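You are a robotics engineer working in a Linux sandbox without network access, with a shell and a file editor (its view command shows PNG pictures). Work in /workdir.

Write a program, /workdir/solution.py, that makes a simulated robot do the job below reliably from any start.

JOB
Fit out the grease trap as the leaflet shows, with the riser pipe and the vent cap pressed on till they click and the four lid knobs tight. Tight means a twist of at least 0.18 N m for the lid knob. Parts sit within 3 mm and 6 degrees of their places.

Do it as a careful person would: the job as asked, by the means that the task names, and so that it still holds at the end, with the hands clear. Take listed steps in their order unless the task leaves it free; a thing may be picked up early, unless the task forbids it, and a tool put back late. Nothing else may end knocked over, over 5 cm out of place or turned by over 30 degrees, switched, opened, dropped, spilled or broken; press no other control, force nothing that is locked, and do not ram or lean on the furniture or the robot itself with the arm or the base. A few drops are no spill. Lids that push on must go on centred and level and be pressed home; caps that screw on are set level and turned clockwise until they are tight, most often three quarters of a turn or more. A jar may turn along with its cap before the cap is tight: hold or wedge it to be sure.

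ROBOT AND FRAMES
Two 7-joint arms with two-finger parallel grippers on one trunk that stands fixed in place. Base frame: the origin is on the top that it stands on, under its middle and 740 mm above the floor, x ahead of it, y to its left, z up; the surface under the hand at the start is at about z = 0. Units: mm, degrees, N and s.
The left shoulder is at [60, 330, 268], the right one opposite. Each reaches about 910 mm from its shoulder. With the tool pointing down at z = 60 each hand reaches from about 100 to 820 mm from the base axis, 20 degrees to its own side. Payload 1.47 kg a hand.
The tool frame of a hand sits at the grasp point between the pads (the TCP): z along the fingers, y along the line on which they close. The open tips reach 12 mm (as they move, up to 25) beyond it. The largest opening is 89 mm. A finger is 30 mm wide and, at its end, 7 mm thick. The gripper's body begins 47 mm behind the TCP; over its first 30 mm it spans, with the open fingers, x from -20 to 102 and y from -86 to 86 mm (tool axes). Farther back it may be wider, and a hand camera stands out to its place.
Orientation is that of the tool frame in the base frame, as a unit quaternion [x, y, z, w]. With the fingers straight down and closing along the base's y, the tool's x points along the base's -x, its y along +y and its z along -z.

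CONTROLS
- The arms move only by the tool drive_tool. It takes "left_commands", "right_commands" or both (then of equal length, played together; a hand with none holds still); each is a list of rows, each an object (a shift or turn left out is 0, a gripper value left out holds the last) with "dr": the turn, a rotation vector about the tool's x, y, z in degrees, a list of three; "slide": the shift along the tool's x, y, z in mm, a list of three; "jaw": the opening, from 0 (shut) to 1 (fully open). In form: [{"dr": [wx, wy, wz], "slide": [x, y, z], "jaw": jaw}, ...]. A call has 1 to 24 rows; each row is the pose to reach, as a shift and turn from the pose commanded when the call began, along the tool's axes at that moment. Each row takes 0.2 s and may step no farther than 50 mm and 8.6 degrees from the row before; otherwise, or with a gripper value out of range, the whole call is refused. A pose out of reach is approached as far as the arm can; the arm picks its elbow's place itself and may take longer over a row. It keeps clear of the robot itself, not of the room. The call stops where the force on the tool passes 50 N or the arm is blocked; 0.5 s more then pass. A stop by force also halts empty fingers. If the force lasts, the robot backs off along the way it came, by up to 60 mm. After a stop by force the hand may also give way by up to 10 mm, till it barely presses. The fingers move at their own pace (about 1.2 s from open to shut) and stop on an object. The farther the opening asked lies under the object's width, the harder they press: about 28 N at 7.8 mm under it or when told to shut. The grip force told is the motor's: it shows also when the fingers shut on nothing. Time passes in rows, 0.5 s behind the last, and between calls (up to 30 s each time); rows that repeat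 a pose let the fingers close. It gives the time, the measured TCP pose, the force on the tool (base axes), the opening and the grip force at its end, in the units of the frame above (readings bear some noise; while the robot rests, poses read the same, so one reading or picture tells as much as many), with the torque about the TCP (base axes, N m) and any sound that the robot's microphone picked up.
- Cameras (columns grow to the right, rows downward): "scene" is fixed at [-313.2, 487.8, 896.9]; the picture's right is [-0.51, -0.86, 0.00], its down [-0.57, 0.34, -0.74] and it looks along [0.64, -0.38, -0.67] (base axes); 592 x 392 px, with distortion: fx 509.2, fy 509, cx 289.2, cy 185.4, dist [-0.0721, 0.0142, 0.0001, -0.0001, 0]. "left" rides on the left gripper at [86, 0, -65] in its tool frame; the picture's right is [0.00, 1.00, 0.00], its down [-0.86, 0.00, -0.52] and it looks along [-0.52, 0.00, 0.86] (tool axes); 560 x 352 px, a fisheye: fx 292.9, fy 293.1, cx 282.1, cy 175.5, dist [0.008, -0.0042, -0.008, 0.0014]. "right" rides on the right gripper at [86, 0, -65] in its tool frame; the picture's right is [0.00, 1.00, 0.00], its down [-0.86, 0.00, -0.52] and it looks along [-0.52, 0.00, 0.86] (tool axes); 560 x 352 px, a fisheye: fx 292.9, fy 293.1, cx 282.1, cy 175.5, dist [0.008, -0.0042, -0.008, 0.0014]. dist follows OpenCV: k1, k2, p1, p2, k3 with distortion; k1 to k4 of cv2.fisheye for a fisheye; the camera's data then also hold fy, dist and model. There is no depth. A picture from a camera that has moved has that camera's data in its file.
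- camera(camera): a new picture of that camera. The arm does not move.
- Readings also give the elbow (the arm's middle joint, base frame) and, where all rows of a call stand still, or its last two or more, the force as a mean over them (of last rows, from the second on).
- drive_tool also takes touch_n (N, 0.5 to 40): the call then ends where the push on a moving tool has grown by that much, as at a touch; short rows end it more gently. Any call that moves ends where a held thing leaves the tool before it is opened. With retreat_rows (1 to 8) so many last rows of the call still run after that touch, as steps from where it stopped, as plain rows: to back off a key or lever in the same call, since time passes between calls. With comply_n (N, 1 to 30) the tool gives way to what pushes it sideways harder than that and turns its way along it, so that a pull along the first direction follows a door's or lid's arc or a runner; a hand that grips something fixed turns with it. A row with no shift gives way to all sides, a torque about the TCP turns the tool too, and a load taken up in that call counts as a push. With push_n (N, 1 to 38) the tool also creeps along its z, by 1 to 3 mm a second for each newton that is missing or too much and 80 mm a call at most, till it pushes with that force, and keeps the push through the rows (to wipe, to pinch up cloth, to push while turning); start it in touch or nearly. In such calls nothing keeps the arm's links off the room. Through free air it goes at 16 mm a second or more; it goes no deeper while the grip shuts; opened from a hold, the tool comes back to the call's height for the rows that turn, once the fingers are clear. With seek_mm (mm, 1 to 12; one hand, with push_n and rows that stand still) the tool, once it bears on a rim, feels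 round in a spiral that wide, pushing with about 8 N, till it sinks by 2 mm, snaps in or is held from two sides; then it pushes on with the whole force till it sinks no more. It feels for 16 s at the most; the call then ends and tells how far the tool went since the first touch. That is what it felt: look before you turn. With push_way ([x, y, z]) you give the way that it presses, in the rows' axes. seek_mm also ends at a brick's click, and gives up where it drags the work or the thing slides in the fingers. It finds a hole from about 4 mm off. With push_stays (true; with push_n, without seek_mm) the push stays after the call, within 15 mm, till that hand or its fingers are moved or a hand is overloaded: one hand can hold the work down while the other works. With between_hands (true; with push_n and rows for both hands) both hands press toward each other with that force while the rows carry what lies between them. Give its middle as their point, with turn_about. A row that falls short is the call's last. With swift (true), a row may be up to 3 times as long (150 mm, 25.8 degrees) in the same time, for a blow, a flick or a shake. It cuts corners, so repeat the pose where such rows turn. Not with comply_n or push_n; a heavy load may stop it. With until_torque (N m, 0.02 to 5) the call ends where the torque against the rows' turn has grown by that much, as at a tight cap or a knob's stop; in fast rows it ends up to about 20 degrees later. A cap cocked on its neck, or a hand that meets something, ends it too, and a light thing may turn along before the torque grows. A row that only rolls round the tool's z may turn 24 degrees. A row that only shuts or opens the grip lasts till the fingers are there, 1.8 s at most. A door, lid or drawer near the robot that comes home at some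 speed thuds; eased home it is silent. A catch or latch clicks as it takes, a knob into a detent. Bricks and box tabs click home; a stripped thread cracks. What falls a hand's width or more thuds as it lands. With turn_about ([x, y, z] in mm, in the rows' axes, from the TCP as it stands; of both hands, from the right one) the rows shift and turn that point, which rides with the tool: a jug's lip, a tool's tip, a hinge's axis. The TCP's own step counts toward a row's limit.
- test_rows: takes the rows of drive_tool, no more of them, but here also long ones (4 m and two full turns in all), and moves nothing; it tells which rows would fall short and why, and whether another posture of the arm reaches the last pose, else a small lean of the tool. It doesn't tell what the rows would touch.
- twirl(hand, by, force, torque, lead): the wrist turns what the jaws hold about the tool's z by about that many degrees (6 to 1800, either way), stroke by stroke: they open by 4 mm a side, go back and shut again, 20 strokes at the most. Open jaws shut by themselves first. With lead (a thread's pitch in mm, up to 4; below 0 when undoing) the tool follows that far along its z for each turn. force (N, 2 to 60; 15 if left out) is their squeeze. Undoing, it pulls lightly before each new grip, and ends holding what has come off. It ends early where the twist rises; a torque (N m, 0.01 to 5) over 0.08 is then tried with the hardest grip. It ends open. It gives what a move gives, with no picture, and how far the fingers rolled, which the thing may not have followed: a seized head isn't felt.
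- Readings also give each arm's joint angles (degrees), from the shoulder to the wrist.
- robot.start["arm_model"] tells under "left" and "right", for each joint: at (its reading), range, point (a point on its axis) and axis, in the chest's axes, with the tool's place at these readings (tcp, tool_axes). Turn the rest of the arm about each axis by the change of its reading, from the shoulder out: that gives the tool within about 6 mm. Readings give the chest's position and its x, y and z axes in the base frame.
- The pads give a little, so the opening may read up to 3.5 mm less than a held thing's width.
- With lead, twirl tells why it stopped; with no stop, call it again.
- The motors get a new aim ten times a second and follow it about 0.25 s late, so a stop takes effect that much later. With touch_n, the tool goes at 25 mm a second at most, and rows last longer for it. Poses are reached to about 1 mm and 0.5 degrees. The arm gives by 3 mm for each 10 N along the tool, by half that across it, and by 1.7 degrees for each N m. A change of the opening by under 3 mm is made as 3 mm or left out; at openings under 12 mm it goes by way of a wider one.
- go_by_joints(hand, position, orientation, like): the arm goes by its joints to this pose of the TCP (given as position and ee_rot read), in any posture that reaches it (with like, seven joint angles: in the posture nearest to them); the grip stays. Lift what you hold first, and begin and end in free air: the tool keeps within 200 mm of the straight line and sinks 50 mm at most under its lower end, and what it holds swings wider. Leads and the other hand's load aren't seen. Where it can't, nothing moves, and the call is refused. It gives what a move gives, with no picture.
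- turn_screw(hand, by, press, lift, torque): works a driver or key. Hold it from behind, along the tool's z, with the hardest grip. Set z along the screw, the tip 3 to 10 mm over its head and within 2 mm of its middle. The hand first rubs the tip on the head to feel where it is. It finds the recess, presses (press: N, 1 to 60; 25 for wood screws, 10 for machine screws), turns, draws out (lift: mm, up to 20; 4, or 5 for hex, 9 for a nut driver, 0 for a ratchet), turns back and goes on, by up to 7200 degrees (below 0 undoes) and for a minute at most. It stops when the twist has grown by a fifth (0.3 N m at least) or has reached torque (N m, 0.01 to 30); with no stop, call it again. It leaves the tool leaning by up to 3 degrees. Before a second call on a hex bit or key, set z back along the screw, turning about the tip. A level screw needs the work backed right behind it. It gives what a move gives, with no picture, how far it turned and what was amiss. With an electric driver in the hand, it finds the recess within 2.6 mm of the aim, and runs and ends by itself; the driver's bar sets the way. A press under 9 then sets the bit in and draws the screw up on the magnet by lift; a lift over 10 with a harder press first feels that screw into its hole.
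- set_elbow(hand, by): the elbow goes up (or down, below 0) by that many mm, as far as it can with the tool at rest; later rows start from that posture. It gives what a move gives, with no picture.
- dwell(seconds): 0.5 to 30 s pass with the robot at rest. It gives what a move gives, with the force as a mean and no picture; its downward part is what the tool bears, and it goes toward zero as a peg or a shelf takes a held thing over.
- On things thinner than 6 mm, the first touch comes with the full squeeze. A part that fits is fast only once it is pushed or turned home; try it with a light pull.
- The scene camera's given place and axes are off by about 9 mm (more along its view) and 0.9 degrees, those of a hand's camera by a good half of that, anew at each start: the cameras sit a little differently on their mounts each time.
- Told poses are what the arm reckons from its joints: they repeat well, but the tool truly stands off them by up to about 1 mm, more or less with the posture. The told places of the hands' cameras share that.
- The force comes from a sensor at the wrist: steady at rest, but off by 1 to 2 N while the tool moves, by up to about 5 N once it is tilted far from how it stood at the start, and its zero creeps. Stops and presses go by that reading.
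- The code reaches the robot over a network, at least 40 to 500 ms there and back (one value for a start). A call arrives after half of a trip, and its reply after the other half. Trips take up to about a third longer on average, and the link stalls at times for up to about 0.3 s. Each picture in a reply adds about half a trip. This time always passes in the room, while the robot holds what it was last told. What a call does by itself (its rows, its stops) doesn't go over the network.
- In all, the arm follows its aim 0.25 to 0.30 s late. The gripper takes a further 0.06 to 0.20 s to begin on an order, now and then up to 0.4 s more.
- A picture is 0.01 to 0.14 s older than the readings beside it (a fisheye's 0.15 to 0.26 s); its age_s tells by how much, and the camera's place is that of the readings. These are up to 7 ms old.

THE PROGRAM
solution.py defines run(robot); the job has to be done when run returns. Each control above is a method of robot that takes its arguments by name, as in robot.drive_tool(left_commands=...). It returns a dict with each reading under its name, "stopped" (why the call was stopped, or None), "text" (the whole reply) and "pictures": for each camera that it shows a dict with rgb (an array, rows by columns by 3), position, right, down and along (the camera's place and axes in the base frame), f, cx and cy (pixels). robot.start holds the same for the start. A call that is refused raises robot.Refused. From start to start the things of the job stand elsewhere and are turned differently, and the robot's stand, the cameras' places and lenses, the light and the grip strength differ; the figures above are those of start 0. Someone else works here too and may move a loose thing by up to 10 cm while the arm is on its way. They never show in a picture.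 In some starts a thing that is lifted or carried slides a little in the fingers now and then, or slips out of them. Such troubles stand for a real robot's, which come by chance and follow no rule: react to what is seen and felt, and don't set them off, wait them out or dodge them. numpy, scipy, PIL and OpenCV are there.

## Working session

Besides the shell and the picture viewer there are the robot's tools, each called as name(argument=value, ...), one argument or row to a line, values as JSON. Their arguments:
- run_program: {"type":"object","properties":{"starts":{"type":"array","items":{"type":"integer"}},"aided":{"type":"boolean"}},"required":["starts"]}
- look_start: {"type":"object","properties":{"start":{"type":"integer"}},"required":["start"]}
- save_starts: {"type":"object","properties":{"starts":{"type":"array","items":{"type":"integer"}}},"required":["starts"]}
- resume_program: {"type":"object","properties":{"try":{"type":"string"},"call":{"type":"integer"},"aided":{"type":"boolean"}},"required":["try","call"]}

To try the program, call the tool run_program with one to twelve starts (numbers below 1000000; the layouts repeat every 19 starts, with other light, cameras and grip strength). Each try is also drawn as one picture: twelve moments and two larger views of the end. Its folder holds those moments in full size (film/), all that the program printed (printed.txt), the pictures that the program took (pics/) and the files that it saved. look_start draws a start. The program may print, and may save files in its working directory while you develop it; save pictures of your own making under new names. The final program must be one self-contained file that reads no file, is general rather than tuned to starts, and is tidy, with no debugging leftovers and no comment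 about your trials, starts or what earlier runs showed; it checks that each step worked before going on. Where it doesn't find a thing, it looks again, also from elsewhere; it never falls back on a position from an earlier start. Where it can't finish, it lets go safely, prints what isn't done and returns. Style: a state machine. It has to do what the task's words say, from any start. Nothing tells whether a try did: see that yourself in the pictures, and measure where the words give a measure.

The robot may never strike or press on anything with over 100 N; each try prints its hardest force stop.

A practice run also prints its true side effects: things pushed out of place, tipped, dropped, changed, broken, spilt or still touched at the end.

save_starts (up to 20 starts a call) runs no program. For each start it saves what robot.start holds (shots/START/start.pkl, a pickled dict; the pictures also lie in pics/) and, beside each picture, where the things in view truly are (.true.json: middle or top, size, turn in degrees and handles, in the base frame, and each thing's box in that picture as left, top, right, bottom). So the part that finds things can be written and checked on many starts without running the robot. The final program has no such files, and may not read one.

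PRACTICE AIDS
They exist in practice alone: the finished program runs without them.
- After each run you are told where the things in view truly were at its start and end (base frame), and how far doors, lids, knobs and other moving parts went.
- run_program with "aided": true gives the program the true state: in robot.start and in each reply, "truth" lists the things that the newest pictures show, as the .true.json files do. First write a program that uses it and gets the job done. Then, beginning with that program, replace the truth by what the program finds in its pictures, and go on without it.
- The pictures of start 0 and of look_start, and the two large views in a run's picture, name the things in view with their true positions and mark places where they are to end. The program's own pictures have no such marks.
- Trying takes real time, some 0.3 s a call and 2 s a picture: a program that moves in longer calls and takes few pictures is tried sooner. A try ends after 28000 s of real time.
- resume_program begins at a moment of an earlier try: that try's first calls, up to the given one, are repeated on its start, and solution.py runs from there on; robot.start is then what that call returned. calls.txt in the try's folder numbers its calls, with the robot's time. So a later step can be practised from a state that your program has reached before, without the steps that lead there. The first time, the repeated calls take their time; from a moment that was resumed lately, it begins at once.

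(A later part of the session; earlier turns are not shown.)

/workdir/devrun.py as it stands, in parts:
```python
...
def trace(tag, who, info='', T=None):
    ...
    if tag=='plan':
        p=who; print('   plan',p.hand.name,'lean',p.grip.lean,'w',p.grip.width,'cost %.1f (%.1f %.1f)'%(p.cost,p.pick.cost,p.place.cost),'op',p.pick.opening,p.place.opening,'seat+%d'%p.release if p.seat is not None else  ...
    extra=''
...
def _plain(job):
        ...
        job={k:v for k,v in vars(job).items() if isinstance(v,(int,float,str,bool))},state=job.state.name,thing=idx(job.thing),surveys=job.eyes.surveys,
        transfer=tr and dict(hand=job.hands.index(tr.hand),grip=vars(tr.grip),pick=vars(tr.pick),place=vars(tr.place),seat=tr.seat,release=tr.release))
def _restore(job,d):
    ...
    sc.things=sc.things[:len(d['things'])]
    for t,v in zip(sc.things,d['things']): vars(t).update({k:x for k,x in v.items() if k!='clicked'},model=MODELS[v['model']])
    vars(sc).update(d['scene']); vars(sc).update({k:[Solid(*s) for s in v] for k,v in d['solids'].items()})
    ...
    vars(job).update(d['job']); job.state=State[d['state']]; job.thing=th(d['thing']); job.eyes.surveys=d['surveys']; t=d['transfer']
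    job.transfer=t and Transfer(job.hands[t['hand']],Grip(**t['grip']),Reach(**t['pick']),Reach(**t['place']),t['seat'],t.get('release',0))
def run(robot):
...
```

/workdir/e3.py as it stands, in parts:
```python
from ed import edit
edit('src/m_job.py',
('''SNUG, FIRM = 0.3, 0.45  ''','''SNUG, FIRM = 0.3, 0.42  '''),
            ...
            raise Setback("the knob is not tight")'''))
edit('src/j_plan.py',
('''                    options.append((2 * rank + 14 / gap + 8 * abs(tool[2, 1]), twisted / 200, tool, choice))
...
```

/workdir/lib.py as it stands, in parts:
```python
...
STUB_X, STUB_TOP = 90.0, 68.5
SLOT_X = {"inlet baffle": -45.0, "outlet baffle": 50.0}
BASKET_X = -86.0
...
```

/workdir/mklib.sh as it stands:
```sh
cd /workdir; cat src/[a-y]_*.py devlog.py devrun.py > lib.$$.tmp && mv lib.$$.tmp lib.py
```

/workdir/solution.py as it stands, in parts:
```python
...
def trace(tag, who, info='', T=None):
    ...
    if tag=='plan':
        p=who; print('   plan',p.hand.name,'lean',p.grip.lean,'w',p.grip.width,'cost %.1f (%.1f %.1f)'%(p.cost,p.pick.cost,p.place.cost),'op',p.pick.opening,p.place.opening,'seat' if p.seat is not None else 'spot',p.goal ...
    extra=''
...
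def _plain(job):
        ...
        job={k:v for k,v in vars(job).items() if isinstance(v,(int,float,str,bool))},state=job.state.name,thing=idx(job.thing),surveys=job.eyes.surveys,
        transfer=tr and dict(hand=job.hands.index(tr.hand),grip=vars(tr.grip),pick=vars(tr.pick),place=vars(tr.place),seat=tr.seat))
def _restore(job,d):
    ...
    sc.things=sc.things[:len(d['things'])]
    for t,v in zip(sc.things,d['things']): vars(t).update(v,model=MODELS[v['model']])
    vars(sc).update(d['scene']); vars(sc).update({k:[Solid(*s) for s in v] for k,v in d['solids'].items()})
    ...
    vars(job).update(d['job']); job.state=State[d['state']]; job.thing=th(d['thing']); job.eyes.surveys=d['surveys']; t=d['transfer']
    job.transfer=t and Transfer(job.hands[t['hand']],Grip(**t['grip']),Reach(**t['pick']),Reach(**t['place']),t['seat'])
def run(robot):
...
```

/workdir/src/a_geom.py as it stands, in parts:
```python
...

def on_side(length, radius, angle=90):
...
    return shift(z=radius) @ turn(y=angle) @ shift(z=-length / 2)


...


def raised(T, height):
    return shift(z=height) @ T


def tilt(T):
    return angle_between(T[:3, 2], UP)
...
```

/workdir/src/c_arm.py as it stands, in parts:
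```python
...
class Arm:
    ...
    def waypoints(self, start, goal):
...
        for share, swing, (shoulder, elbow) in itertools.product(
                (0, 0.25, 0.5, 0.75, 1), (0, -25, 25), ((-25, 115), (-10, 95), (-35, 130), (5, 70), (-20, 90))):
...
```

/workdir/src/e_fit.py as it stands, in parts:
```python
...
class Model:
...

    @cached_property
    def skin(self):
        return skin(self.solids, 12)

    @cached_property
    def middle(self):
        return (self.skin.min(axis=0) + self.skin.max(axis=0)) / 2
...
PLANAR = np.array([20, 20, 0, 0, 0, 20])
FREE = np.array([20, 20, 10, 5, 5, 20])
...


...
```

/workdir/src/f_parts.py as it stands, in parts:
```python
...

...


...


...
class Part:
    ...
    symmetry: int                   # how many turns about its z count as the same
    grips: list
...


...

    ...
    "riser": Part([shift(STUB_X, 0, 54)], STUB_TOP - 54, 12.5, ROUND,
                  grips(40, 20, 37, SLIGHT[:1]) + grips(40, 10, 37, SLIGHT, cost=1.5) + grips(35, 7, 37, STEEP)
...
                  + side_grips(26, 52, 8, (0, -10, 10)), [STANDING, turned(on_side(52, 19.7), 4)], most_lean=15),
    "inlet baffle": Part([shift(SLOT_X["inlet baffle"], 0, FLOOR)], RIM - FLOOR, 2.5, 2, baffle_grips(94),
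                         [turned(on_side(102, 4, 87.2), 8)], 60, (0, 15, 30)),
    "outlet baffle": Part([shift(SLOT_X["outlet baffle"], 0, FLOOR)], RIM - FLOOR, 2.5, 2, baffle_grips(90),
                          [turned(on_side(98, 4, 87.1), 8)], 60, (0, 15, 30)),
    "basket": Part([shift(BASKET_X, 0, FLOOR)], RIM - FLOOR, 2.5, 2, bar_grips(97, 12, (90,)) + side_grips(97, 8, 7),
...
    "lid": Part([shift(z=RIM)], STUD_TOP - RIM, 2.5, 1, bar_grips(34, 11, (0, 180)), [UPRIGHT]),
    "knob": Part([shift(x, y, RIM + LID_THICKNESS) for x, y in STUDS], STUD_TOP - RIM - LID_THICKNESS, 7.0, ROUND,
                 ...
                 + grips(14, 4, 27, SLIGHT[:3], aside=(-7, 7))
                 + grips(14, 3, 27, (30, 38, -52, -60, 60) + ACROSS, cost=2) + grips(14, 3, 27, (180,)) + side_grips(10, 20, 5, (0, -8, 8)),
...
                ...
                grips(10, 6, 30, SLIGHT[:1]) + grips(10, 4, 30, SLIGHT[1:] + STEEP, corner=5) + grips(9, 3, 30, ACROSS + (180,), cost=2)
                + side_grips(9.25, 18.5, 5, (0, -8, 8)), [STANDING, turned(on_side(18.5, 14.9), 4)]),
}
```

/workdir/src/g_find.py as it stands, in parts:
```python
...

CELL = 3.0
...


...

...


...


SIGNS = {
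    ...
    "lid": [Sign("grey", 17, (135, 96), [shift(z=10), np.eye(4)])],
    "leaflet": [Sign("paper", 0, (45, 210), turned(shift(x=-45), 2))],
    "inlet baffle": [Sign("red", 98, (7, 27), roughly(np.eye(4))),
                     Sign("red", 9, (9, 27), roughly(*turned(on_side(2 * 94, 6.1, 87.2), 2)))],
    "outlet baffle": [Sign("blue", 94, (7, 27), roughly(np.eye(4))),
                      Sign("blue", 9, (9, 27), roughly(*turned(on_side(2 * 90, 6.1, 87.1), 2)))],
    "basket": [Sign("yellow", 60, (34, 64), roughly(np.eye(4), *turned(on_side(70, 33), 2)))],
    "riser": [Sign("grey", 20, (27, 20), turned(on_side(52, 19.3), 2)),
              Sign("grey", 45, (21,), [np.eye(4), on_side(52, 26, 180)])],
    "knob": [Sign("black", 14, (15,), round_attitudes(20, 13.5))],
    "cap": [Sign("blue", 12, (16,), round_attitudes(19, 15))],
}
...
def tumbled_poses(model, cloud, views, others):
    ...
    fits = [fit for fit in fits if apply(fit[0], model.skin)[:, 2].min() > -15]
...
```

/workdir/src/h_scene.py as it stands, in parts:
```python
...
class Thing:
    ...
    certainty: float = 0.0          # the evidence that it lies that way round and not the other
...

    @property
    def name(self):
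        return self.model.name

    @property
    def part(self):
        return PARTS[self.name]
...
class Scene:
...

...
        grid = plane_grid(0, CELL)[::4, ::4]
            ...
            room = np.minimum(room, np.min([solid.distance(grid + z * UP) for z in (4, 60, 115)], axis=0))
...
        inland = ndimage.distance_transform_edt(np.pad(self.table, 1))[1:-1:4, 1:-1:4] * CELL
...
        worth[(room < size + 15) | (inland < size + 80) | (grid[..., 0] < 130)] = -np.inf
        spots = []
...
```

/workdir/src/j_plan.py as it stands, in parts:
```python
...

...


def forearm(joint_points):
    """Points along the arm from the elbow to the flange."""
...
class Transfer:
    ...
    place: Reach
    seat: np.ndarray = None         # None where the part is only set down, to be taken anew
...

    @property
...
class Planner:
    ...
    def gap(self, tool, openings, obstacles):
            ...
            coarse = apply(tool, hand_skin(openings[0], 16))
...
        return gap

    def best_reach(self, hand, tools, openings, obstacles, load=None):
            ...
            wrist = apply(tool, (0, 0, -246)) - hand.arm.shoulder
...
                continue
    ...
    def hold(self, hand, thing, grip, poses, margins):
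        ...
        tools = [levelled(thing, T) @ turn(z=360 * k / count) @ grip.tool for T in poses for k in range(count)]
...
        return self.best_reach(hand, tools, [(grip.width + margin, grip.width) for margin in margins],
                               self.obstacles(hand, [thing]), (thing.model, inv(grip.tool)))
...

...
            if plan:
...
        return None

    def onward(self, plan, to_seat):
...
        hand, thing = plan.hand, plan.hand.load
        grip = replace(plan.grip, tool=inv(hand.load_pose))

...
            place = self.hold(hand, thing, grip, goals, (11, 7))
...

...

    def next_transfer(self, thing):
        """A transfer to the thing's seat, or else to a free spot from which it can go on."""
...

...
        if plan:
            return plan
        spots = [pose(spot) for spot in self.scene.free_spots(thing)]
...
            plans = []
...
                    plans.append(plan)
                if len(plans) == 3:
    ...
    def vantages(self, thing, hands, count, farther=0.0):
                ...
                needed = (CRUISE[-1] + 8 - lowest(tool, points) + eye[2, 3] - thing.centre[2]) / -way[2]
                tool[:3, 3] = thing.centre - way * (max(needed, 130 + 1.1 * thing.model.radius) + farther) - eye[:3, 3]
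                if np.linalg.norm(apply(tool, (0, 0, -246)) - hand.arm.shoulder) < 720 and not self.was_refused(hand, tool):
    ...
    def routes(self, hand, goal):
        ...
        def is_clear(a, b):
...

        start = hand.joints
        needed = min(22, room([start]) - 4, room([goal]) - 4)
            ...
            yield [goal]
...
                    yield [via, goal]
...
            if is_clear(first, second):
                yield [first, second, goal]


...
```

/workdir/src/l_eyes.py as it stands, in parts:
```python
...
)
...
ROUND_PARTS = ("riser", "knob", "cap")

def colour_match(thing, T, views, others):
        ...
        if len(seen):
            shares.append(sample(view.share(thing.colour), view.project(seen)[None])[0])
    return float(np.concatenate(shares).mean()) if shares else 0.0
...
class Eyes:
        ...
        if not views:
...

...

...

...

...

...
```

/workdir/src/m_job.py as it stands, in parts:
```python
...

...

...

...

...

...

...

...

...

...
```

```bash
cd /workdir && cp -r src src_bak_$(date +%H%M) && cat > e1.py <<'E'
from ed import edit
edit('src/a_geom.py',
('''def raised(T, height):''','''def on_side(length, radius, angle=90):
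    """A thing of that length, tipped over with its middle radius above the origin."""
    return shift(z=radius) @ turn(y=angle) @ shift(z=-length / 2)


def turned(T, count, span=360):
    return [turn(z=span * k / count) @ T for k in range(count)]


def raised(T, height):'''))
edit('src/f_parts.py',
('''def end_grips(''','''def baffle_grips(height):
    """Grips on the handle's faces or ends; while the baffle lies flat, only the ends can be had."""
    return (bar_grips(height, 12, (90,)) + grips(height, 5, 54, SLIGHT, cost=6)
            + grips(height, 2.2, 54, (-45, -52), corner=-16.5, cost=4) + grips(height, 3, 54, (-60,), corner=-15, cost=4)
            + grips(height, 2.2, 54, (45,), corner=-17.5, cost=8) + grips(height, 3.5, 54, (-90, 90), corner=9.5, cost=2))


def end_grips('''),
('''    grips: list

''','''    grips: list
    rests: list                     # groups of attitudes in which it can be set down, the most useful first
    releases: tuple = (0,)          # how high above its seat it may be let go, to slide home in its guides


STANDING = [np.eye(4)]
UPRIGHT = turned(np.eye(4), 4, 180)
'''),
('''                  grips(40, 20, 37, SLIGHT[:1]) + grips(40, 10, 37, SLIGHT, cost=1.5) + grips(35, 7, 37, STEEP) + end_grips(52, 8, 10) + grips(10, 8, 39, (180,))
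                  + grips(42, 5, 37, ACROSS, cost=2) + grips(14, 5, 39, ACROSS, cost=2)),
''','''                  grips(40, 20, 37, SLIGHT[:1]) + grips(40, 10, 37, SLIGHT, cost=1.5) + grips(35, 7, 37, STEEP)
                  + grips(42, 5, 37, ACROSS, cost=2) + grips(14, 5, 39, ACROSS, cost=2) + grips(10, 8, 39, (180,))
                  + end_grips(52, 8, 10), [STANDING, turned(on_side(52, 19.7), 4)]),
'''),
('2.5, 2, bar_grips(94, 12, (90,))),','2.5, 2, baffle_grips(94),\n                         [turned(on_side(102, 4, 87.2), 8)], (0, 15, 30)),'),
('2.5, 2, bar_grips(90, 12, (90,))),','2.5, 2, baffle_grips(90),\n                          [turned(on_side(98, 4, 87.1), 8)], (0, 15, 30)),'),
('2.5, 2, bar_grips(97, 12, (90,))),','2.5, 2, bar_grips(97, 12, (90,)) + side_grips(97, 8, 7),\n                   [UPRIGHT, turned(on_side(101, 33), 8)]),'),
('bar_grips(34, 11, (0, 180))),','bar_grips(34, 11, (0, 180)), [UPRIGHT]),'),
('+ grips(14, 3, 27, (180,)) + end_grips(20, 5, 8)),','+ grips(14, 3, 27, (180,)) + end_grips(20, 5, 8),\n                 [STANDING, turned(on_side(20, 14.3), 4)]),'),
('                + end_grips(18.5, 5, 8)),','                + end_grips(18.5, 5, 8), [STANDING, turned(on_side(18.5, 14.9), 4)]),'),
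('''def end_grips(length, bite, aside):
    """Grips by both ends of a round part that lies."""
    return [Grip(shift(z=length / 2) @ turn(y=90) @ turn(z=yaw) @ shift(x=x, z=bite - tip_depth(length)), length, 90, 10 + abs(x) / 5)
            for yaw, x in itertools.product((90, -90), (0, -aside, aside))]
''','''def side_grips(height, width, bite, aside=(0,)):
    """Grips that close along the axis of a part that lies, about the point at that height on it."""
    return [Grip(shift(z=height) @ turn(y=90) @ turn(z=yaw) @ shift(x=x, z=bite - tip_depth(width)), width, 90, 10 + abs(x) / 5)
            for yaw, x in itertools.product((90, -90), aside)]
'''),
('end_grips(52, 8, 10)','side_grips(26, 52, 8, (0, -10, 10))'),
('end_grips(20, 5, 8)','side_grips(10, 20, 5, (0, -8, 8))'),
('end_grips(18.5, 5, 8)','side_grips(9.25, 18.5, 5, (0, -8, 8))'),
)
edit('src/g_find.py',
('''def on_side(length, radius, angle=90):
    return shift(z=radius) @ turn(y=angle) @ shift(z=-length / 2)


def both_ways(T):
    return [T, turn(z=180) @ T]


def round_attitudes(length, radius, count):
    return [np.eye(4), on_side(length, length / 2, 180)] + [turn(z=360 * k / count) @ on_side(length, radius) for k in range(count)]


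ROUGHLY = [turn(z=yaw) for yaw in (0, -4, 4, -8, 8)]
''','''def round_attitudes(length, radius):
    return [np.eye(4), on_side(length, length / 2, 180)] + turned(on_side(length, radius), 8)


def roughly(*attitudes):
    return [turn(z=yaw) @ T for T in attitudes for yaw in (0, -4, 4, -8, 8)]

'''),
('both_ways(shift(x=-45))','turned(shift(x=-45), 2)'),
('[Sign("red", 98, (7, 27), ROUGHLY)]','[Sign("red", 98, (7, 27), roughly(np.eye(4))),\n                     Sign("red", 9, (9, 27), roughly(*turned(on_side(2 * 94, 6.1, 87.2), 2)))]'),
('[Sign("blue", 94, (7, 27), ROUGHLY)]','[Sign("blue", 94, (7, 27), roughly(np.eye(4))),\n                      Sign("blue", 9, (9, 27), roughly(*turned(on_side(2 * 90, 6.1, 87.1), 2)))]'),
('(34, 64), ROUGHLY)]','(34, 64), roughly(np.eye(4), *turned(on_side(70, 33), 2)))]'),
('both_ways(on_side(52, 19.3))','turned(on_side(52, 19.3), 2)'),
('round_attitudes(20, 13.5, 8)','round_attitudes(20, 13.5)'),
('round_attitudes(19, 15, 8)','round_attitudes(19, 15)'),
('''    print([(round(m,1),round(tilt(T))) for T,m in sorted(fits,key=lambda f:f[1])[:12]])
    return [T for T, miss in fits if miss < 1.5 * min(fit[1] for fit in fits) + 0.5]''',
'''    return [T for T, miss in fits if miss < min(6, 1.5 * min(fit[1] for fit in fits) + 0.5)]'''),
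('''CELL = 3.0
''','''CELL = 3.0
VIVID = ("red", "yellow", "blue")
'''),
)
edit('src/e_fit.py',
('LEVEL = np.array([20, 20, 10, 0, 0, 20])\n',''),
('FREE = np.array([20, 20, 10, 5, 5, 20])\n','FREE = np.array([20, 20, 10, 5, 5, 20])\nTUMBLING = np.array([20, 20, 20, 15, 15, 20])\n'))
edit('src/h_scene.py',
('    clicked: bool = False\n','    lost: bool = False              # it has fallen, and its pose only tells where to look first\n'),
('''    @property
    def centre(self):''','''    @property
    def colour(self):
        return SIGNS[self.name][0].colour

    @property
    def centre(self):'''),
('''    def free_spots(self, thing, count=14):
        """Places on bare wood with room around the thing, the roomiest and nearest first."""''','''    def free_spots(self, thing, count=30):
        """Places on bare wood with room around the thing; the roomy, near ones far from the table's edge come first."""'''),
('''        size = np.linalg.norm(thing.model.skin[:, :2], axis=1).max()
        worth = np.minimum(room - size, 90) - 0.08 * np.linalg.norm(grid - thing.centre, axis=-1)
        inland = ndimage.distance_transform_edt(np.pad(self.table, 1))[1:-1:4, 1:-1:4] * CELL
''','''        size = thing.model.radius
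        inland = ndimage.distance_transform_edt(np.pad(self.table, 1))[1:-1:4, 1:-1:4] * CELL
        worth = np.minimum(room - size, 90) + 0.3 * np.minimum(inland, 280) - 0.08 * np.linalg.norm(grid - thing.centre, axis=-1)
'''),
('(room < size + 25) | (inland < size + 90)','(room < size + 15) | (inland < size + 80)'),
)
edit('src/e_fit.py',('''    @cached_property
    def paint(self):''','''    @cached_property
    def radius(self):
        return np.linalg.norm(self.skin - self.middle, axis=1).max()

    @cached_property
    def paint(self):'''))
edit('src/c_arm.py',
('''        """Postures with the hand held high, between and beside two others."""
        found = []
''','''        """Postures with the hand held higher, between and beside two others."""
        found = [start + share * (goal - start) + (swing, -rise, 0, bend, 0, rise - bend, 0) for share, swing, rise, bend
                 in itertools.product((0.25, 0.5, 0.75), (0, -20, 20), (4, 10, 18), (0, -20, 20))]
'''))
edit('src/j_plan.py',
('''def forearm(''','''def backed(tool):
    """Where the fingers come straight down to; unless they close level, they go on from there along their length."""
    return tool @ shift(z=-25 * (abs(tool[2, 1]) > 0.3))


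def forearm('''),
('''            gap = clearance(np.array([coarse + z * UP for z in (25, 55, 95, 140)]), obstacles, gap)
''','''            ways = np.unique([np.zeros(3), (backed(tool) - tool)[:3, 3]], axis=0)
            gap = clearance(np.array([coarse + way + z * UP for way in ways for z in (25, 55, 95, 140)]), obstacles, gap)
'''),
('if tool[2, 2] > 0.1 or abs(tool[2, 1]) > 0.3 or np.linalg.norm(wrist) > 730:','if tool[2, 2] > 0.1 or np.linalg.norm(wrist) > 730:'),
('''        return self.best_reach(hand, tools, [(grip.width + margin''','''        tools = [tool for tool in tools if abs(tool[2, 1]) < 0.3 or count != ROUND]
        return self.best_reach(hand, tools, [(grip.width + margin'''),
('''    def seat_poses(self, thing):
        return [self.scene.tank.pose @ raised(seat, thing.part.slack / 2) for seat in self.scene.free_seats(thing)]

    def seated(self, thing, plan):
        """The plan with the seat noted that it leads to."""
        goal = apply(inv(self.scene.tank.pose), plan.goal[:3, 3])
        return replace(plan, seat=min(thing.part.seats, key=lambda seat: np.linalg.norm(seat[:3, 3] - goal)))

    def onward(self, plan, to_seat):
        """The plan made anew for the load as it now sits in the fingers: to a seat, or else to a free spot."""
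        hand, thing = plan.hand, plan.hand.load
        grip = replace(plan.grip, tool=inv(hand.load_pose))
        place = to_seat and self.hold(hand, thing, grip, self.seat_poses(thing), (11, 7))
        if place:
            return self.seated(thing, replace(plan, grip=grip, place=place))
        taken = plan.pick.tool @ inv(plan.grip.tool)
        spots = [pose(spot) for spot in self.scene.free_spots(thing)]
        yaws = [0] if thing.part.symmetry == ROUND else [0, 45, 90, 135]
        for goals in ([spot @ turn(z=yaw) for spot in spots[:6] for yaw in yaws], [taken]):
            place = self.hold(hand, thing, grip, goals, (11, 7))
            if place:
                return replace(plan, grip=grip, place=place, seat=None)
        return None

    def next_transfer(self, thing):
        """A transfer to the thing's seat, or else to a free spot from which it can go on."""
        seats, picks = self.seat_poses(thing), {}
        leans = 15 if thing.name == "riser" else 90
        plan = self.transfer(thing, thing.pose, seats, leans, picks)
        if plan:
            return self.seated(thing, plan)
        spots = [pose(spot) for spot in self.scene.free_spots(thing)]
        yaws = [0] if thing.part.symmetry == ROUND else [0, 45, 90, 135]
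        plans = []
        for spot, yaw in itertools.product(spots, yaws):
            standing = spot @ turn(z=yaw)
            plan = self.transfer(thing, thing.pose, [standing], picks=picks)
            if plan and self.transfer(thing, standing, seats, leans):
                plans.append(plan)
            if len(plans) == 3:
                break
        if plans:
            return min(plans, key=lambda plan: plan.cost)
        radius = thing.model.skin[:, 0].max()
        for spot, yaw in itertools.product(spots if thing.part.symmetry == ROUND else [], range(0, 360, 90)):
            lying = spot @ turn(z=yaw) @ on_side(2 * thing.model.middle[2], radius)
            plan = self.transfer(thing, thing.pose, [lying], picks=picks)
            if plan and (self.transfer(thing, lying, seats, leans) or self.transfer(thing, lying, [spot])):
                return plan
        return None
''','''    def to_seat(self, thing, plan_for):
        """The first transfer that plan_for gives for the thing's free seats, with the seat noted, or None."""
        tank, seats = self.scene.tank.pose, self.scene.free_seats(thing)
        for release in thing.part.releases:
            plan = plan_for([tank @ raised(seat, thing.part.slack / 2 + release) for seat in seats])
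            if plan:
                seat = min(seats, key=lambda seat: np.linalg.norm((tank @ seat - plan.goal)[:3, 3]))
                return replace(plan, seat=seat, release=release)
        return None

    def onward(self, plan, to_seat):
        """The plan made anew for the load as it now sits in the fingers: to a seat, a free spot, or back."""
        hand, thing = plan.hand, plan.hand.load
        grip = replace(plan.grip, tool=inv(hand.load_pose))

        def plan_for(goals):
            place = self.hold(hand, thing, grip, goals, (11, 7))
            return place and Transfer(hand, grip, plan.pick, place)

        return (to_seat and self.to_seat(thing, plan_for)
                or plan_for([pose(spot) @ rest for spot in self.scene.free_spots(thing, 6) for rest in thing.part.rests[0]])
                or plan_for([plan.pick.tool @ inv(plan.grip.tool)]))

    def next_transfer(self, thing):
        """A transfer to the thing's seat, or else to a free spot from which it can go on."""
        def direct(start, picks):
            return self.to_seat(thing, lambda seats: self.transfer(thing, start, seats, thing.part.most_lean, picks))

        picks, rests = {}, thing.part.rests
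        plan = direct(thing.pose, picks)
        if plan:
            return plan
        spots = [pose(spot) for spot in self.scene.free_spots(thing)]
        for attitudes in rests:
            plans = []
            for spot, attitude in itertools.product(spots, attitudes):
                plan = self.transfer(thing, thing.pose, [spot @ attitude], picks=picks)
                if plan and (direct(spot @ attitude, {})
                             or attitudes is not rests[0] and self.transfer(thing, spot @ attitude, [spot @ rests[0][0]])):
                    plans.append(plan)
                if len(plans) == 3:
                    break
            if plans:
                return min(plans, key=lambda plan: plan.cost)
        return None
'''),
('''    seat: np.ndarray = None         # None where the part is only set down, to be taken anew
''','''    seat: np.ndarray = None         # None where the part is only set down, to be taken anew
    release: float = 0.0
'''),
('''        size = np.linalg.norm(thing.model.skin - thing.model.middle, axis=1).max()
        others''','''        others'''),
('130 + 1.1 * size','130 + 1.1 * thing.model.radius'),
('''        vias = sorted(hand.arm.waypoints(start, goal), key=lambda q: np.abs(q - start).sum() + np.abs(q - goal).sum())
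        vias = [q for q in vias if room([q]) > needed][:30]
        onward = []
        for via in vias:
            if is_clear(via, goal):
                if is_clear(start, via):
                    yield [via, goal]
                onward.append(via)
        for first in (via for via in vias if is_clear(start, via)):
            for second in onward:
                if is_clear(first, second):
                    yield [first, second, goal]
''','''        vias = hand.arm.waypoints(start, goal)
        height = hand.arm.forward(vias)[0][:, 2, 3] * bool(hand.load)
        onward, outward = [], []
        for via in vias[np.argsort(np.abs(vias - start).sum(axis=1) + np.abs(vias - goal).sum(axis=1) + height)]:
            if room([via]) > needed:
                reached, leads_on = is_clear(start, via), is_clear(via, goal)
                if reached and leads_on:
                    yield [via, goal]
                outward += [via] * reached
                onward += [via] * leads_on
        for first, second in itertools.product(outward[:20], onward[:20]):
            if is_clear(first, second):
                yield [first, second, goal]
'''),
('> needed\n\n        start = hand.joints','> needed\n\n        start = hand.joints') if 0 else ('            return room(np.linspace(a, b, int(np.abs(b - a).max() / 3) + 2)) > needed','''            path = np.linspace(a, b, int(np.abs(b - a).max() / 3) + 2)
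            return bool(room(path[::5]) > needed and room(path) > needed)'''),
)
edit('src/f_parts.py',
('    releases: tuple = (0,) ','    most_lean: float = 90           # of a grip that takes it to its seat\n    releases: tuple = (0,) '),
('[STANDING, turned(on_side(52, 19.7), 4)]),','[STANDING, turned(on_side(52, 19.7), 4)], most_lean=15),'),
('87.2), 8)], (0, 15, 30))','87.2), 8)], 60, (0, 15, 30))'),
('87.1), 8)], (0, 15, 30))','87.1), 8)], 60, (0, 15, 30))'),
('[UPRIGHT, turned(on_side(101, 33), 8)]),','[UPRIGHT, turned(on_side(101, 33), 8)], most_lean=30),'),
)
edit('src/l_eyes.py',
('view.share(SIGNS[thing.name][0].colour)','view.share(thing.colour)'),
('''    def take_stock(self):''','''    def tumbled(self, thing, views, region):
        """The like for a thing that may lean or lie any way; it is found by its colour in space."""
        others, found = self.scene.solids([thing]), []
        for cloud in colour_clouds(thing.colour, views, others, region, 2) if thing.colour in VIVID else ():
            guesses = tumbled_poses(thing.model, cloud, views, others)
            for T, support in match(thing.model, guesses, views, others, TUMBLING)[:1]:
                found.append((0.6 * support * colour_match(thing, T, views, others), support - 0.08, T))
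        return found

    def take_stock(self):'''),
('''        farther = 0.0
        for _ in range(3):''','''        farther = FARTHER * thing.lost
        for _ in range(3):'''),
('farther = 110.0','farther = FARTHER'),
('LEAST_SUPPORT = 0.3\n','LEAST_SUPPORT, AMPLE_SUPPORT = 0.3, 0.5\nFARTHER = 110.0                     # mm; how much farther off a hand looks for a thing that may be elsewhere\n'),
('''        found = self.candidates(thing, views, masks, self.scene.table & near, 2)
        T, support = self.settle(thing, [thing.pose], views)
        found.append((0.6 * support * colour_match(thing, T, views, others), support, T))
''','''        found = self.candidates(thing, views, masks, self.scene.table & near, 2)
        guesses = [thing.pose]
        if thing.lost:
            guesses += [self.scene.tank.pose @ raised(seat, height) for seat in self.scene.free_seats(thing)
                        for height in (0, thing.part.slack)]
        for guess in guesses:
            T, support = self.settle(thing, [guess], views)
            found.append((0.6 * support * colour_match(thing, T, views, others), support, T))
        if thing.lost or max(support for _, support, _ in found) < AMPLE_SUPPORT:
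            found += self.tumbled(thing, views, self.scene.table & near)
'''),
('''            masks = [view.clear_pixels(self.scene.solids([thing])) for view in views]
            for worth, _, T in self.candidates(thing, views, masks, self.scene.table, 4)[:4]:
                if worth > 0.06:
                    self.note(thing, T, views)
                    if self.inspect(thing):
                        return True
        return False
''','''            others = self.scene.solids([thing])
            masks = [view.clear_pixels(others) for view in views]
            places = [T for worth, _, T in self.candidates(thing, views, masks, self.scene.table, 4)[:4] if worth > 0.06]
            if thing.colour in VIVID:
                clouds = colour_clouds(thing.colour, views, others, self.scene.table, 2)
                places[1:1] = [pose(cloud.mean(axis=0) - thing.model.middle) for cloud in clouds]
            for T in places:
                thing.pose, thing.certainty, thing.lost = T, 0.0, True
                if self.inspect(thing):
                    return True
        thing.pose = None
        return False
'''),
('''        self.scene.put(thing, T)

    def refit(''','''        self.scene.put(thing, T)
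        thing.lost = False

    def refit('''),
('''        if thing.lost:
            guesses''','''        if thing.lost and thing.name in PARTS and self.scene.tank.pose is not None:
            guesses'''),
)
edit('src/m_job.py',
('''        self.tank_moved = False

    def run(self):''','''        self.tank_moved = False
        self.clicks = 0             # how many had been heard when it was picked up

    @property
    def clicked(self):
        return sum(hand.clicks for hand in self.hands) > self.clicks

    def run(self):'''),
('''        if self.thing.name == "lid":
            self.find(self.scene.tank)
        self.find(self.thing)
        return State.PLAN
''','''        thing, tank = self.thing, self.scene.tank
        if thing.name == "lid" or tank.pose is None:
            self.find(tank)
        self.find(thing)
        for seat in self.scene.free_seats(thing) if self.clicked and thing.name == "riser" else ():
            if distance(thing, thing.pose, tank.pose @ seat) < 6:
                thing.seat = seat
                return State.PRESS
        return State.PLAN
'''),
('''            raise Setback(f"the {thing.name} is nowhere''','''            self.setbacks += 2
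            raise Setback(f"the {thing.name} is nowhere'''),
('''        hover = top + 18 - apply(reach.tool, (0, 0, tip_depth(reach.opening)))[2]
        self.lower(hand, raised(reach.tool, hover))
''','''        hover = max(15, top + 18 - apply(backed(reach.tool), (0, 0, tip_depth(reach.opening)))[2])
        self.lower(hand, raised(backed(reach.tool), hover))
'''),
('''        hand.move(raised(tool, hover))
        if not hand.move(tool, 10, touch_n=TOUCH) and hand.tool[2, 3] > tool[2, 3] + 2.5:
            raise Setback(f"the hand met something above the {thing.name}")
''','''        hand.move(raised(backed(tool), hover))
        for goal in (backed(tool), tool):
            if not hand.is_at(goal) and not hand.move(goal, 10, touch_n=TOUCH) and not hand.is_at(goal):
                self.withdraw(hand)
                raise Setback(f"the hand met something above the {thing.name}")
'''),
('''            hand.open_to(reach.opening)
            raise Setback(f"the fingers did''','''            hand.open_to(reach.opening)
            self.withdraw(hand)
            raise Setback(f"the fingers did'''),
('thing.seat, thing.clicked = None, False','thing.seat, self.clicks = None, sum(hand.clicks for hand in self.hands)'),
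('''            thing.pose, thing.certainty = raised(below, -below[2, 3]), 0.0
            hand.load = None
''','''            thing.pose, thing.certainty, thing.lost = raised(below, -below[2, 3]), 0.0, True
            hand.load = None
'''),
('''        hand.open_to(opening)
        hand.move(raised(hand.aim, 30), 10)
        hand.rise()

    def set_down''','''        hand.open_to(opening)
        self.withdraw(hand)

    @staticmethod
    def withdraw(hand):
        if not hand.is_at(backed(hand.aim)):
            hand.move(backed(hand.aim), 10)
        hand.move(raised(hand.aim, 30), 10)
        hand.rise()

    def set_down'''),
('''        tank, part, clicks = self.scene.tank, thing.part, hand.clicks
        seat = self.transfer.seat @ turn(z=bearing(inv(tank.pose @ self.transfer.seat) @ self.transfer.goal))
''','''        tank, slack, entry = self.scene.tank, thing.part.slack, thing.part.entry - self.transfer.release
        seat = raised(self.transfer.seat, self.transfer.release)
        seat = seat @ turn(z=bearing(inv(tank.pose @ seat) @ self.transfer.goal))
'''),
('thing.seat, thing.clicked, self.doubts = self.transfer.seat, hand.clicks > clicks, 0','thing.seat, self.doubts = self.transfer.seat, 0'),
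('''        clicks = hand.clicks
        hand.move(raised(tool, -4)''','''        hand.move(raised(tool, -4)'''),
('hand.clicks - clicks, hand.force','self.clicked, hand.force'),
('''            thing.clicked |= hand.clicks > clicks
            if thing.clicked or hand.stopped:''','''            if self.clicked or hand.stopped:'''),
('if not thing.clicked:','if not self.clicked:'),
('''        hand.open_to(44)
        hand.move(raised(hand.aim, 30), 10)
        hand.rise()
''','''        hand.open_to(44)
        self.withdraw(hand)
'''),
)
import re
s=open('src/m_job.py').read(); a=s.index('    def insert('); b=s.index('    def after_seating')
body=s[a:b]; head,rest=body.split('        def aim():')
rest=rest.replace('part.entry','entry').replace('part.slack','slack')
open('src/m_job.py','w').write(s[:a]+head+'        def aim():'+rest+s[b:])
edit('devrun.py',("place=vars(tr.place),seat=tr.seat))","place=vars(tr.place),seat=tr.seat,release=tr.release))"),("Reach(**t['place']),t['seat'])","Reach(**t['place']),t['seat'],t.get('release',0))"),
("'seat' if p.seat is not None else 'spot'","'seat+%d'%p.release if p.seat is not None else 'spot'"),
("vars(t).update(v,model=MODELS[v['model']])","vars(t).update({k:x for k,x in v.items() if k!='clicked'},model=MODELS[v['model']])"))
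E
python3 e1.py && sh mklib.sh && python3 -c "import lib" && grep -n "ROUGHLY\|both_ways\|seat_poses\|\.clicked\|LEVEL" src/*.py
```

```text
src/m_job.py:83:        for seat in self.scene.free_seats(thing) if self.clicked and thing.name == "riser" else ():
src/m_job.py:282:            trace('press', hand, (force, (hand.tool[2, 3] - tool[2, 3]).round(1), self.clicked, hand.force, hand.opening))
src/m_job.py:283:            if self.clicked or hand.stopped:
src/m_job.py:287:        if not self.clicked:
```

```bash
cd /workdir && cat > e2.py <<'E'
from ed import edit
edit('src/m_job.py',
('''        for seat in self.scene.free_seats(thing) if self.clicked and thing.name == "riser" else ():
            if distance(thing, thing.pose, tank.pose @ seat) < 6:
                thing.seat = seat
                return State.PRESS
        return State.PLAN
''','''        if thing.name == "riser":
            seat, = thing.part.seats
            off = thing.centre - apply(tank.pose @ seat, thing.model.middle)
            if np.linalg.norm(off[:2]) < 5 and abs(off[2]) < thing.part.slack + 3:
                thing.seat = seat
                return State.PRESS
        return State.PLAN
'''))
E
python3 e2.py; cat > sim1.py <<'E'
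from sim0 import *
def play(sc,hands,P,th,maxn=4):
    out=[]
    for k in range(maxn):
        t0=time.time(); p=P.next_transfer(th)
        if not p: return out+['NO PLAN %.0fs'%(time.time()-t0)]
        t1=time.time()
        for a in hands: a.parked=a is not p.hand; a.joints=REST
        p.hand.load,p.hand.load_pose,p.hand.joints,p.hand.opening=th,inv(p.grip.tool),p.pick.posture,p.grip.width
        r=next(P.routes(p.hand,p.place.posture),None)
        if r:
            qs=np.vstack([np.linspace(a,b,12) for a,b in zip([p.pick.posture,*r],r)]); top=(p.hand.arm.forward(qs)[0]@p.hand.load_pose)[:,2,3].max()
        p.hand.load=None; p.hand.opening=FULL_OPENING
        out.append('%s l%d w%d c%.0f %s top%s %.0f+%.0fs'%(p.hand.name[0],p.grip.lean,p.grip.width,p.cost,'seat+%d'%p.release if p.seat is not None else '%s t%d'%(p.goal[:2,3].round(),tilt(p.goal)),'%d/%d'%(top,len(r)) if r else 'NOROUTE',t1-t0,time.time()-t1))
        th.pose=p.goal
        if p.seat is not None: break
    return out
if __name__=='__main__':
  for s in map(int,sys.argv[1:]):
    for flip in (0,1):
        sc,hands,P=make(s,flip); th=sc.named('riser')[0]
        if th.pose is not None: print(s,flip,th.centre[:2].round(),' | '.join(play(sc,hands,P,th)))
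E
sh mklib.sh; (OMP_NUM_THREADS=1 python3 sim1.py 0 2 4 6 8 10 12 14 16 > s1.txt 2>&1 & OMP_NUM_THREADS=1 python3 sim1.py 1 3 5 7 9 11 13 15 17 18 > s2.txt 2>&1; wait); cat s1.txt s2.txt
```

```text
Still running in the background as job /tmp/bash_jobs.1000/d23d03b0c42b (pid 6488).
```

```bash
cd /workdir && cat s1.txt s2.txt
```

```text
0 0 [317. 165.] r l0 w37 c4 seat+0 top207/1 1+0s
0 1 [317. 165.] r l0 w37 c4 seat+0 top207/1 1+0s
2 0 [137. -68.] l l90 w52 c15 [530. 252.] t89 top208/1 8+0s | l l-60 w37 c9 [568. 180.] t0 top204/1 7+0s | l l0 w37 c4 seat+0 top184/2 4+0s
2 1 [137. -68.] l l90 w52 c15 [582. 252.] t89 top206/1 7+0s | r l-60 w37 c10 [556. 252.] t0 top204/2 9+0s | l l0 w37 c4 seat+0 top185/2 0+0s
4 0 [418. -74.] l l90 w37 c15 [556. 226.] t89 top204/1 17+0s | l l-60 w37 c9 [568. 180.] t0 top211/1 8+0s | l l0 w37 c4 seat+0 top184/2 4+0s
4 1 [418. -74.] l l-90 w39 c17 [556. 226.] t89 top204/1 11+0s | l l-60 w37 c9 [568. 180.] t0 top211/1 7+0s | l l0 w37 c4 seat+0 top184/2 4+0s
6 0 [167. 481.] l l45 w37 c13 [136. 504.] t0 top205/1 8+0s | l l15 w37 c10 seat+0 top186/1 1+0s
6 1 [167. 481.] l l120 w39 c19 [198. 576.] t89 top204/1 10+0s | l l45 w37 c12 [136. 504.] t0 top204/1 8+0s | l l15 w37 c10 seat+0 top186/1 1+0s
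8 0 [327.  38.] l l90 w52 c17 [136. -94.] t89 top204/1 29+0s | l l-75 w37 c18 [604. 300.] t0 top204/1 26+0s | l l0 w37 c4 seat+0 top184/2 0+0s
8 1 [327.  38.] r l45 w37 c10 [ 148. -192.] t0 top208/1 11+0s | l l0 w37 c3 seat+0 top190/1 0+0s
10 0 [278. 149.] l l90 w52 c15 [ 136. -146.] t89 top218/1 54+0s | r l-75 w37 c20 [ 136. -504.] t0 top204/1 22+0s | r l15 w37 c10 seat+0 top192/1 1+0s
10 1 [278. 149.] r l45 w37 c10 [ 148. -192.] t0 top204/1 13+0s | l l0 w37 c3 seat+0 top185/1 0+0s
12 0 [271. 298.] l l-75 w37 c22 [604. 312.] t0 top232/1 23+0s | l l0 w37 c4 seat+0 top188/1 0+0s
12 1 [271. 298.] r l90 w37 c12 [110. 108.] t89 top207/2 66+0s | r l45 w37 c10 [136. 168.] t0 top204/1 7+0s | r l0 w37 c4 seat+0 top205/1 0+0s
14 0 [305. 207.] l l75 w39 c16 [ 162. -120.] t89 top213/1 77+0s | l l-75 w37 c19 [604. 264.] t0 top204/2 33+0s | l l0 w37 c4 seat+0 top184/2 1+0s
14 1 [305. 207.] l l-60 w37 c19 [ 136. -120.] t0 top287/1 19+0s | l l0 w37 c3 seat+0 top186/1 0+0s
16 0 [217. 277.] r l90 w52 c13 [582. 252.] t89 top205/1 41+0s | r l-60 w37 c11 [556. 252.] t0 top204/1 9+0s | l l0 w37 c4 seat+0 top185/2 1+0s
16 1 [217. 277.] r l90 w52 c13 [530. 252.] t89 top204/1 24+0s | l l-60 w37 c9 [568. 180.] t0 top204/1 8+0s | l l0 w37 c4 seat+0 top184/2 4+0s
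1 0 [256. 762.] l l45 w37 c10 [160. 468.] t0 top246/1 8+0s | l l15 w37 c11 seat+0 top185/1 2+0s
1 1 [256. 762.] l l45 w37 c11 [160. 468.] t0 top232/1 8+0s | l l15 w37 c11 seat+0 top185/1 1+0s
3 0 [478. 150.] l l-60 w37 c10 [604. 228.] t0 top204/2 9+0s | l l0 w37 c4 seat+0 top184/2 0+0s
3 1 [478. 150.] l l90 w52 c13 [630. 300.] t89 top204/1 30+0s | l l-75 w37 c19 [604. 300.] t0 top204/1 7+0s | l l0 w37 c4 seat+0 top184/2 0+0s
5 0 [114. 180.] r l-75 w37 c24 [ 568. -552.] t0 top343/2 13+1s | r l0 w37 c7 seat+0 top235/1 1+0s
5 1 [114. 180.] r l90 w52 c13 [582. 252.] t89 top210/1 33+0s | r l-60 w37 c11 [556. 252.] t0 top204/1 8+0s | l l0 w37 c4 seat+0 top185/2 0+0s
7 0 [523.  45.] l l-60 w37 c10 [604. 264.] t0 top207/1 11+0s | l l0 w37 c6 seat+0 top186/2 1+0s
7 1 [523.  45.] l l-105 w39 c16 [604. 238.] t89 top204/1 15+0s | l l-60 w37 c9 [604. 264.] t0 top206/1 9+0s | l l0 w37 c6 seat+0 top186/2 1+0s
9 0 [278. 347.] l l45 w37 c16 [ 148. -192.] t0 top204/2 16+0s | l l0 w37 c3 seat+0 top190/1 0+0s
9 1 [278. 347.] l l90 w52 c14 [ 136. -146.] t89 top204/1 62+0s | r l-75 w37 c19 [ 604. -516.] t0 top204/2 28+0s | r l0 w37 c5 seat+0 top221/1 1+0s
11 0 [ 96. -65.] l l105 w39 c22 [ 136. -146.] t89 top205/1 39+0s | r l-75 w37 c19 [ 592. -540.] t0 top205/2 30+0s | r l0 w37 c5 seat+0 top223/1 0+0s
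11 1 [ 96. -65.] l l-60 w37 c14 [148.  24.] t0 top204/1 17+0s | l l15 w37 c6 seat+0 top221/1 2+0s
13 0 [340. 655.] l l-60 w37 c10 [604. 456.] t0 top213/1 14+0s | l l15 w37 c7 seat+0 top184/2 1+0s
13 1 [340. 655.] l l75 w37 c10 [604. 502.] t89 top205/1 25+0s | l l45 w37 c9 [ 580. -336.] t0 top472/2 8+2s | r l0 w37 c4 seat+0 top185/1 0+0s
15 0 [316.  23.] l l90 w52 c17 [136. -94.] t89 top212/1 23+0s | l l-75 w37 c18 [604. 300.] t0 top204/1 29+0s | l l0 w37 c4 seat+0 top184/2 0+0s
15 1 [316.  23.] l l90 w52 c17 [ 136. -146.] t89 top207/1 24+0s | r l-75 w37 c19 [ 568. -540.] t0 top204/2 26+0s | r l0 w37 c5 seat+0 top215/1 0+0s
17 0 [501. 451.] l l-60 w37 c14 [604. 348.] t0 top275/1 14+0s | l l0 w37 c3 seat+0 top184/2 0+0s
17 1 [501. 451.] l l-60 w37 c9 [604. 348.] t0 top204/1 9+0s | l l0 w37 c3 seat+0 top184/2 0+0s
18 0 [249.  52.] r l45 w37 c10 [ 148. -192.] t0 top205/1 12+0s | l l0 w37 c3 seat+0 top190/1 0+0s
18 1 [249.  52.] l l90 w52 c13 [ 136. -146.] t89 top209/1 70+0s | r l-75 w37 c20 [ 136. -564.] t0 top204/1 16+0s | r l-15 w37 c8 seat+0 top185/1 1+0s
```

```bash
cd /workdir && cat > sim2.py <<'E'
from sim1 import *
name=sys.argv[1].replace('_',' '); kind=sys.argv[2]
for s in map(int,sys.argv[3:]):
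    rng=np.random.default_rng(s); sc,hands,P=make(s); order=['riser','inlet baffle','outlet baffle','basket']
    for n in order[:order.index(name)]:
        t=sc.named(n)[0]; t.seat=t.part.seats[0]
    sc.put(sc.tank,sc.tank.pose); th=sc.named(name)[0]; home=th.centre
    for k in range(2):
        for _ in range(999):
            p=home+rng.random()*(sc.tank.centre-home)+rng.normal(0,50,3); 
            rest=th.part.rests[-1][0] if kind=='flat' else turn(y=rng.choice([20,30,45,60]))
            T=flat(p[0],p[1],sc.ground(p),rng.uniform(0,360))@rest
            if kind!='flat': T=raised(T,sc.ground(p)-apply(T,th.model.skin)[:,2].min())
            if clearance(apply(T,th.model.skin),sc.solids([th]))>0 and clearance(apply(T,th.model.skin),sc.boards)>-1: break
        th.pose=T; print(s,th.centre.round(),'yaw %d t%d room %d'%(bearing(T),tilt(T),clearance(apply(T,th.model.skin),sc.solids([th]),200)),' | '.join(play(sc,hands,P,th)))
E
(OMP_NUM_THREADS=1 timeout 570 python3 sim2.py inlet_baffle flat 0 2 4 6 8 10 12 14 16 > s1.txt 2>&1 & OMP_NUM_THREADS=1 timeout 570 python3 sim2.py outlet_baffle flat 1 3 5 7 9 11 13 15 17 18 > s2.txt 2>&1; wait); cat s1.txt s2.txt
```

```text
0 [281. 142.  12.] yaw 71 t87 room 6 NO PLAN 0s
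0 [310. 131.  12.] yaw -63 t87 room 3 NO PLAN 1s
2 [223.  -1.  12.] yaw -6 t87 room 1 NO PLAN 1s
2 [196.  14.  12.] yaw -178 t87 room 11 NO PLAN 0s
4 [ 133. -176.    4.] yaw 81 t87 room 2 NO PLAN 1s
4 [264.   7.  12.] yaw -161 t87 room 0 NO PLAN 1s
6 [449. 751.   4.] yaw 44 t87 room 2 l l-90 w54 c19 [136. 540.] t87 top225/1 1+0s | l l-52 w54 c19 seat+0 top216/2 0+0s
6 [493. 700.   4.] yaw 21 t87 room 2 l l-90 w54 c19 [136. 540.] t87 top224/1 1+0s | l l-52 w54 c19 seat+0 top216/2 0+0s
8 [227.  29.  12.] yaw 162 t87 room 2 NO PLAN 2s
8 [350.  30.  12.] yaw -118 t87 room 0 NO PLAN 0s
10 [258. 247.  12.] yaw 133 t87 room 0 NO PLAN 1s
10 [306. 166.  12.] yaw 21 t87 room 0 NO PLAN 0s
12 [243. 107.  12.] yaw 138 t87 room 35 r l-60 w54 c21 seat+30 top223/1 0+0s
12 [280. 156.  12.] yaw 131 t87 room 6 r l-60 w54 c21 seat+30 top242/1 0+0s
14 [363. 200.  12.] yaw -153 t87 room 5 NO PLAN 1s
14 [338. 208.  12.] yaw 107 t87 room 6 l l-52 w54 c24 seat+0 top194/1 0+0s
16 [165. 128.  12.] yaw 31 t87 room 28 r l-60 w54 c16 seat+30 top212/2 0+0s
16 [215. 129.  12.] yaw -47 t87 room 11 NO PLAN 1s
1 [350. 474.   4.] yaw 9 t87 room 0 NO PLAN 0s
1 [348. 613.   4.] yaw 169 t87 room 2 NO PLAN 0s
3 [388.  58.  12.] yaw -101 t87 room 0 NO PLAN 1s
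3 [ 203. -137.    4.] yaw 22 t87 room 0 NO PLAN 1s
5 [237. -12.  12.] yaw 67 t87 room 0 NO PLAN 1s
5 [254.   2.  12.] yaw 71 t87 room 4 NO PLAN 1s
7 [270.  -5.  12.] yaw -56 t87 room 7 NO PLAN 0s
7 [310.   4.  12.] yaw -108 t87 room 15 NO PLAN 1s
9 [273.  36.  12.] yaw 80 t87 room 1 r l-52 w54 c19 seat+15 top200/1 0+0s
9 [278.  57.  12.] yaw -31 t87 room 1 NO PLAN 1s
11 [246.  -5.  12.] yaw 10 t87 room 10 NO PLAN 1s
11 [321. -11.  12.] yaw 73 t87 room 1 NO PLAN 0s
13 [232. 335.  12.] yaw -18 t87 room 2 l l-60 w54 c19 seat+15 top200/1 0+0s
13 [379. 259.   4.] yaw -83 t87 room 6 NO PLAN 0s
15 [298.  15.  12.] yaw -89 t87 room 0 NO PLAN 1s
15 [317.  35.  12.] yaw -155 t87 room 0 NO PLAN 0s
17 [285. 120.  12.] yaw -153 t87 room 6 NO PLAN 0s
17 [271. 148.  12.] yaw -5 t87 room 0 NO PLAN 0s
18 [220.  97.  12.] yaw 120 t87 room 7 r l-60 w54 c21 seat+15 top198/1 0+0s
18 [217. 107.  12.] yaw -82 t87 room 17 r l90 w54 c21 [ 171. -529.] t87 top201/1 2+0s | r l-52 w54 c15 seat+15 top186/2 0+0s
```

```bash
cd /workdir && cat > t32.py <<'E'
from sim1 import *
def top(sc,extra=(),c=(300,0),R=330,k=1.0):
    im=np.full((int(2*R*k),int(2*R*k),3),255,np.uint8)
    def px(p): return np.stack([(c[1]-p[...,1]+R)*k,(c[0]-p[...,0]+R)*k],-1).astype(np.int32)
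    items=[(s,None) for s in sc.boards+sc.solids()]+list(extra)
    for s,col in sorted(items,key=lambda i:i[0].skin(99)[:,2].max()):
        P=s.skin(10); h=P[:,2].max(); g=int(np.clip(235-1.5*h,0,255))
        if col: cv2.polylines(im,[cv2.convexHull(px(P))],True,col,1)
        else: cv2.fillConvexPoly(im,cv2.convexHull(px(P)),(g,g,g))
    return im
if __name__=='__main__':
  ims=[]
  for s,name,(x,y,yaw) in ((0,'inlet baffle',(281,142,71)),(7,'outlet baffle',(310,4,-108)),(16,'inlet baffle',(215,129,-47)),(11,'outlet baffle',(246,-5,10)),(13,'outlet baffle',(379,259,-83)),(2,'inlet baffle',(196,14,-178))):
    sc,hands,P=make(s); th=sc.named(name)[0]
    for n in ['riser','inlet baffle'][:1+(name[0]=='o')]: t=sc.named(n)[0]; t.seat=t.part.seats[0]
    sc.put(sc.tank,sc.tank.pose)
    th.pose=flat(x,y,sc.ground(np.array([x,y])),yaw)@th.part.rests[0][0]
    ex=[(q,(0,0,255)) for q in th.solids]
    for g in th.part.grips:
        if abs(g.lean)==90:
            for k in (0,180):
                tool=th.pose@turn(z=k)@g.tool
                if tool[2,2]<0:
                    pts=apply(tool,hand_skin(63,8)); ob=P.obstacles(hands[0],[th])
                    print(s,g.lean,'gap %.1f'%P.gap(tool,(63,54),ob),'clear %.1f'%clearance(pts,ob),'board %.1f'%clearance(pts,sc.boards),[len(h.arm.postures(tool)) for h in hands])
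                    ex+=[(q,(255,0,0) if g.lean>0 else (0,160,0)) for q in moved(fingers(63)+PALM[-1:],tool)]
    ims.append(top(sc,ex,(x,y),220))
  grid(ims,3)
E
python3 t32.py
```

```text
0 -90 gap -0.8 clear -0.8 board 4.1 [5, 5]
0 90 gap -0.8 clear -0.8 board 4.1 [5, 3]
7 -90 gap -14.8 clear -14.8 board 4.1 [5, 4]
7 90 gap -14.8 clear -14.8 board 4.1 [5, 5]
16 -90 gap -1.4 clear -1.4 board 4.1 [5, 5]
16 90 gap -1.4 clear -1.4 board 4.1 [2, 5]
11 -90 gap -0.4 clear 0.1 board 4.1 [5, 5]
11 90 gap -0.4 clear 0.1 board 4.1 [5, 5]
13 -90 gap -5.6 clear -5.6 board 40.0 [5, 4]
13 90 gap -5.6 clear -5.6 board 40.0 [5, 5]
2 -90 gap -28.4 clear -28.4 board 4.1 [5, 5]
2 90 gap -4.1 clear -4.1 board 4.1 [5, 5]
```

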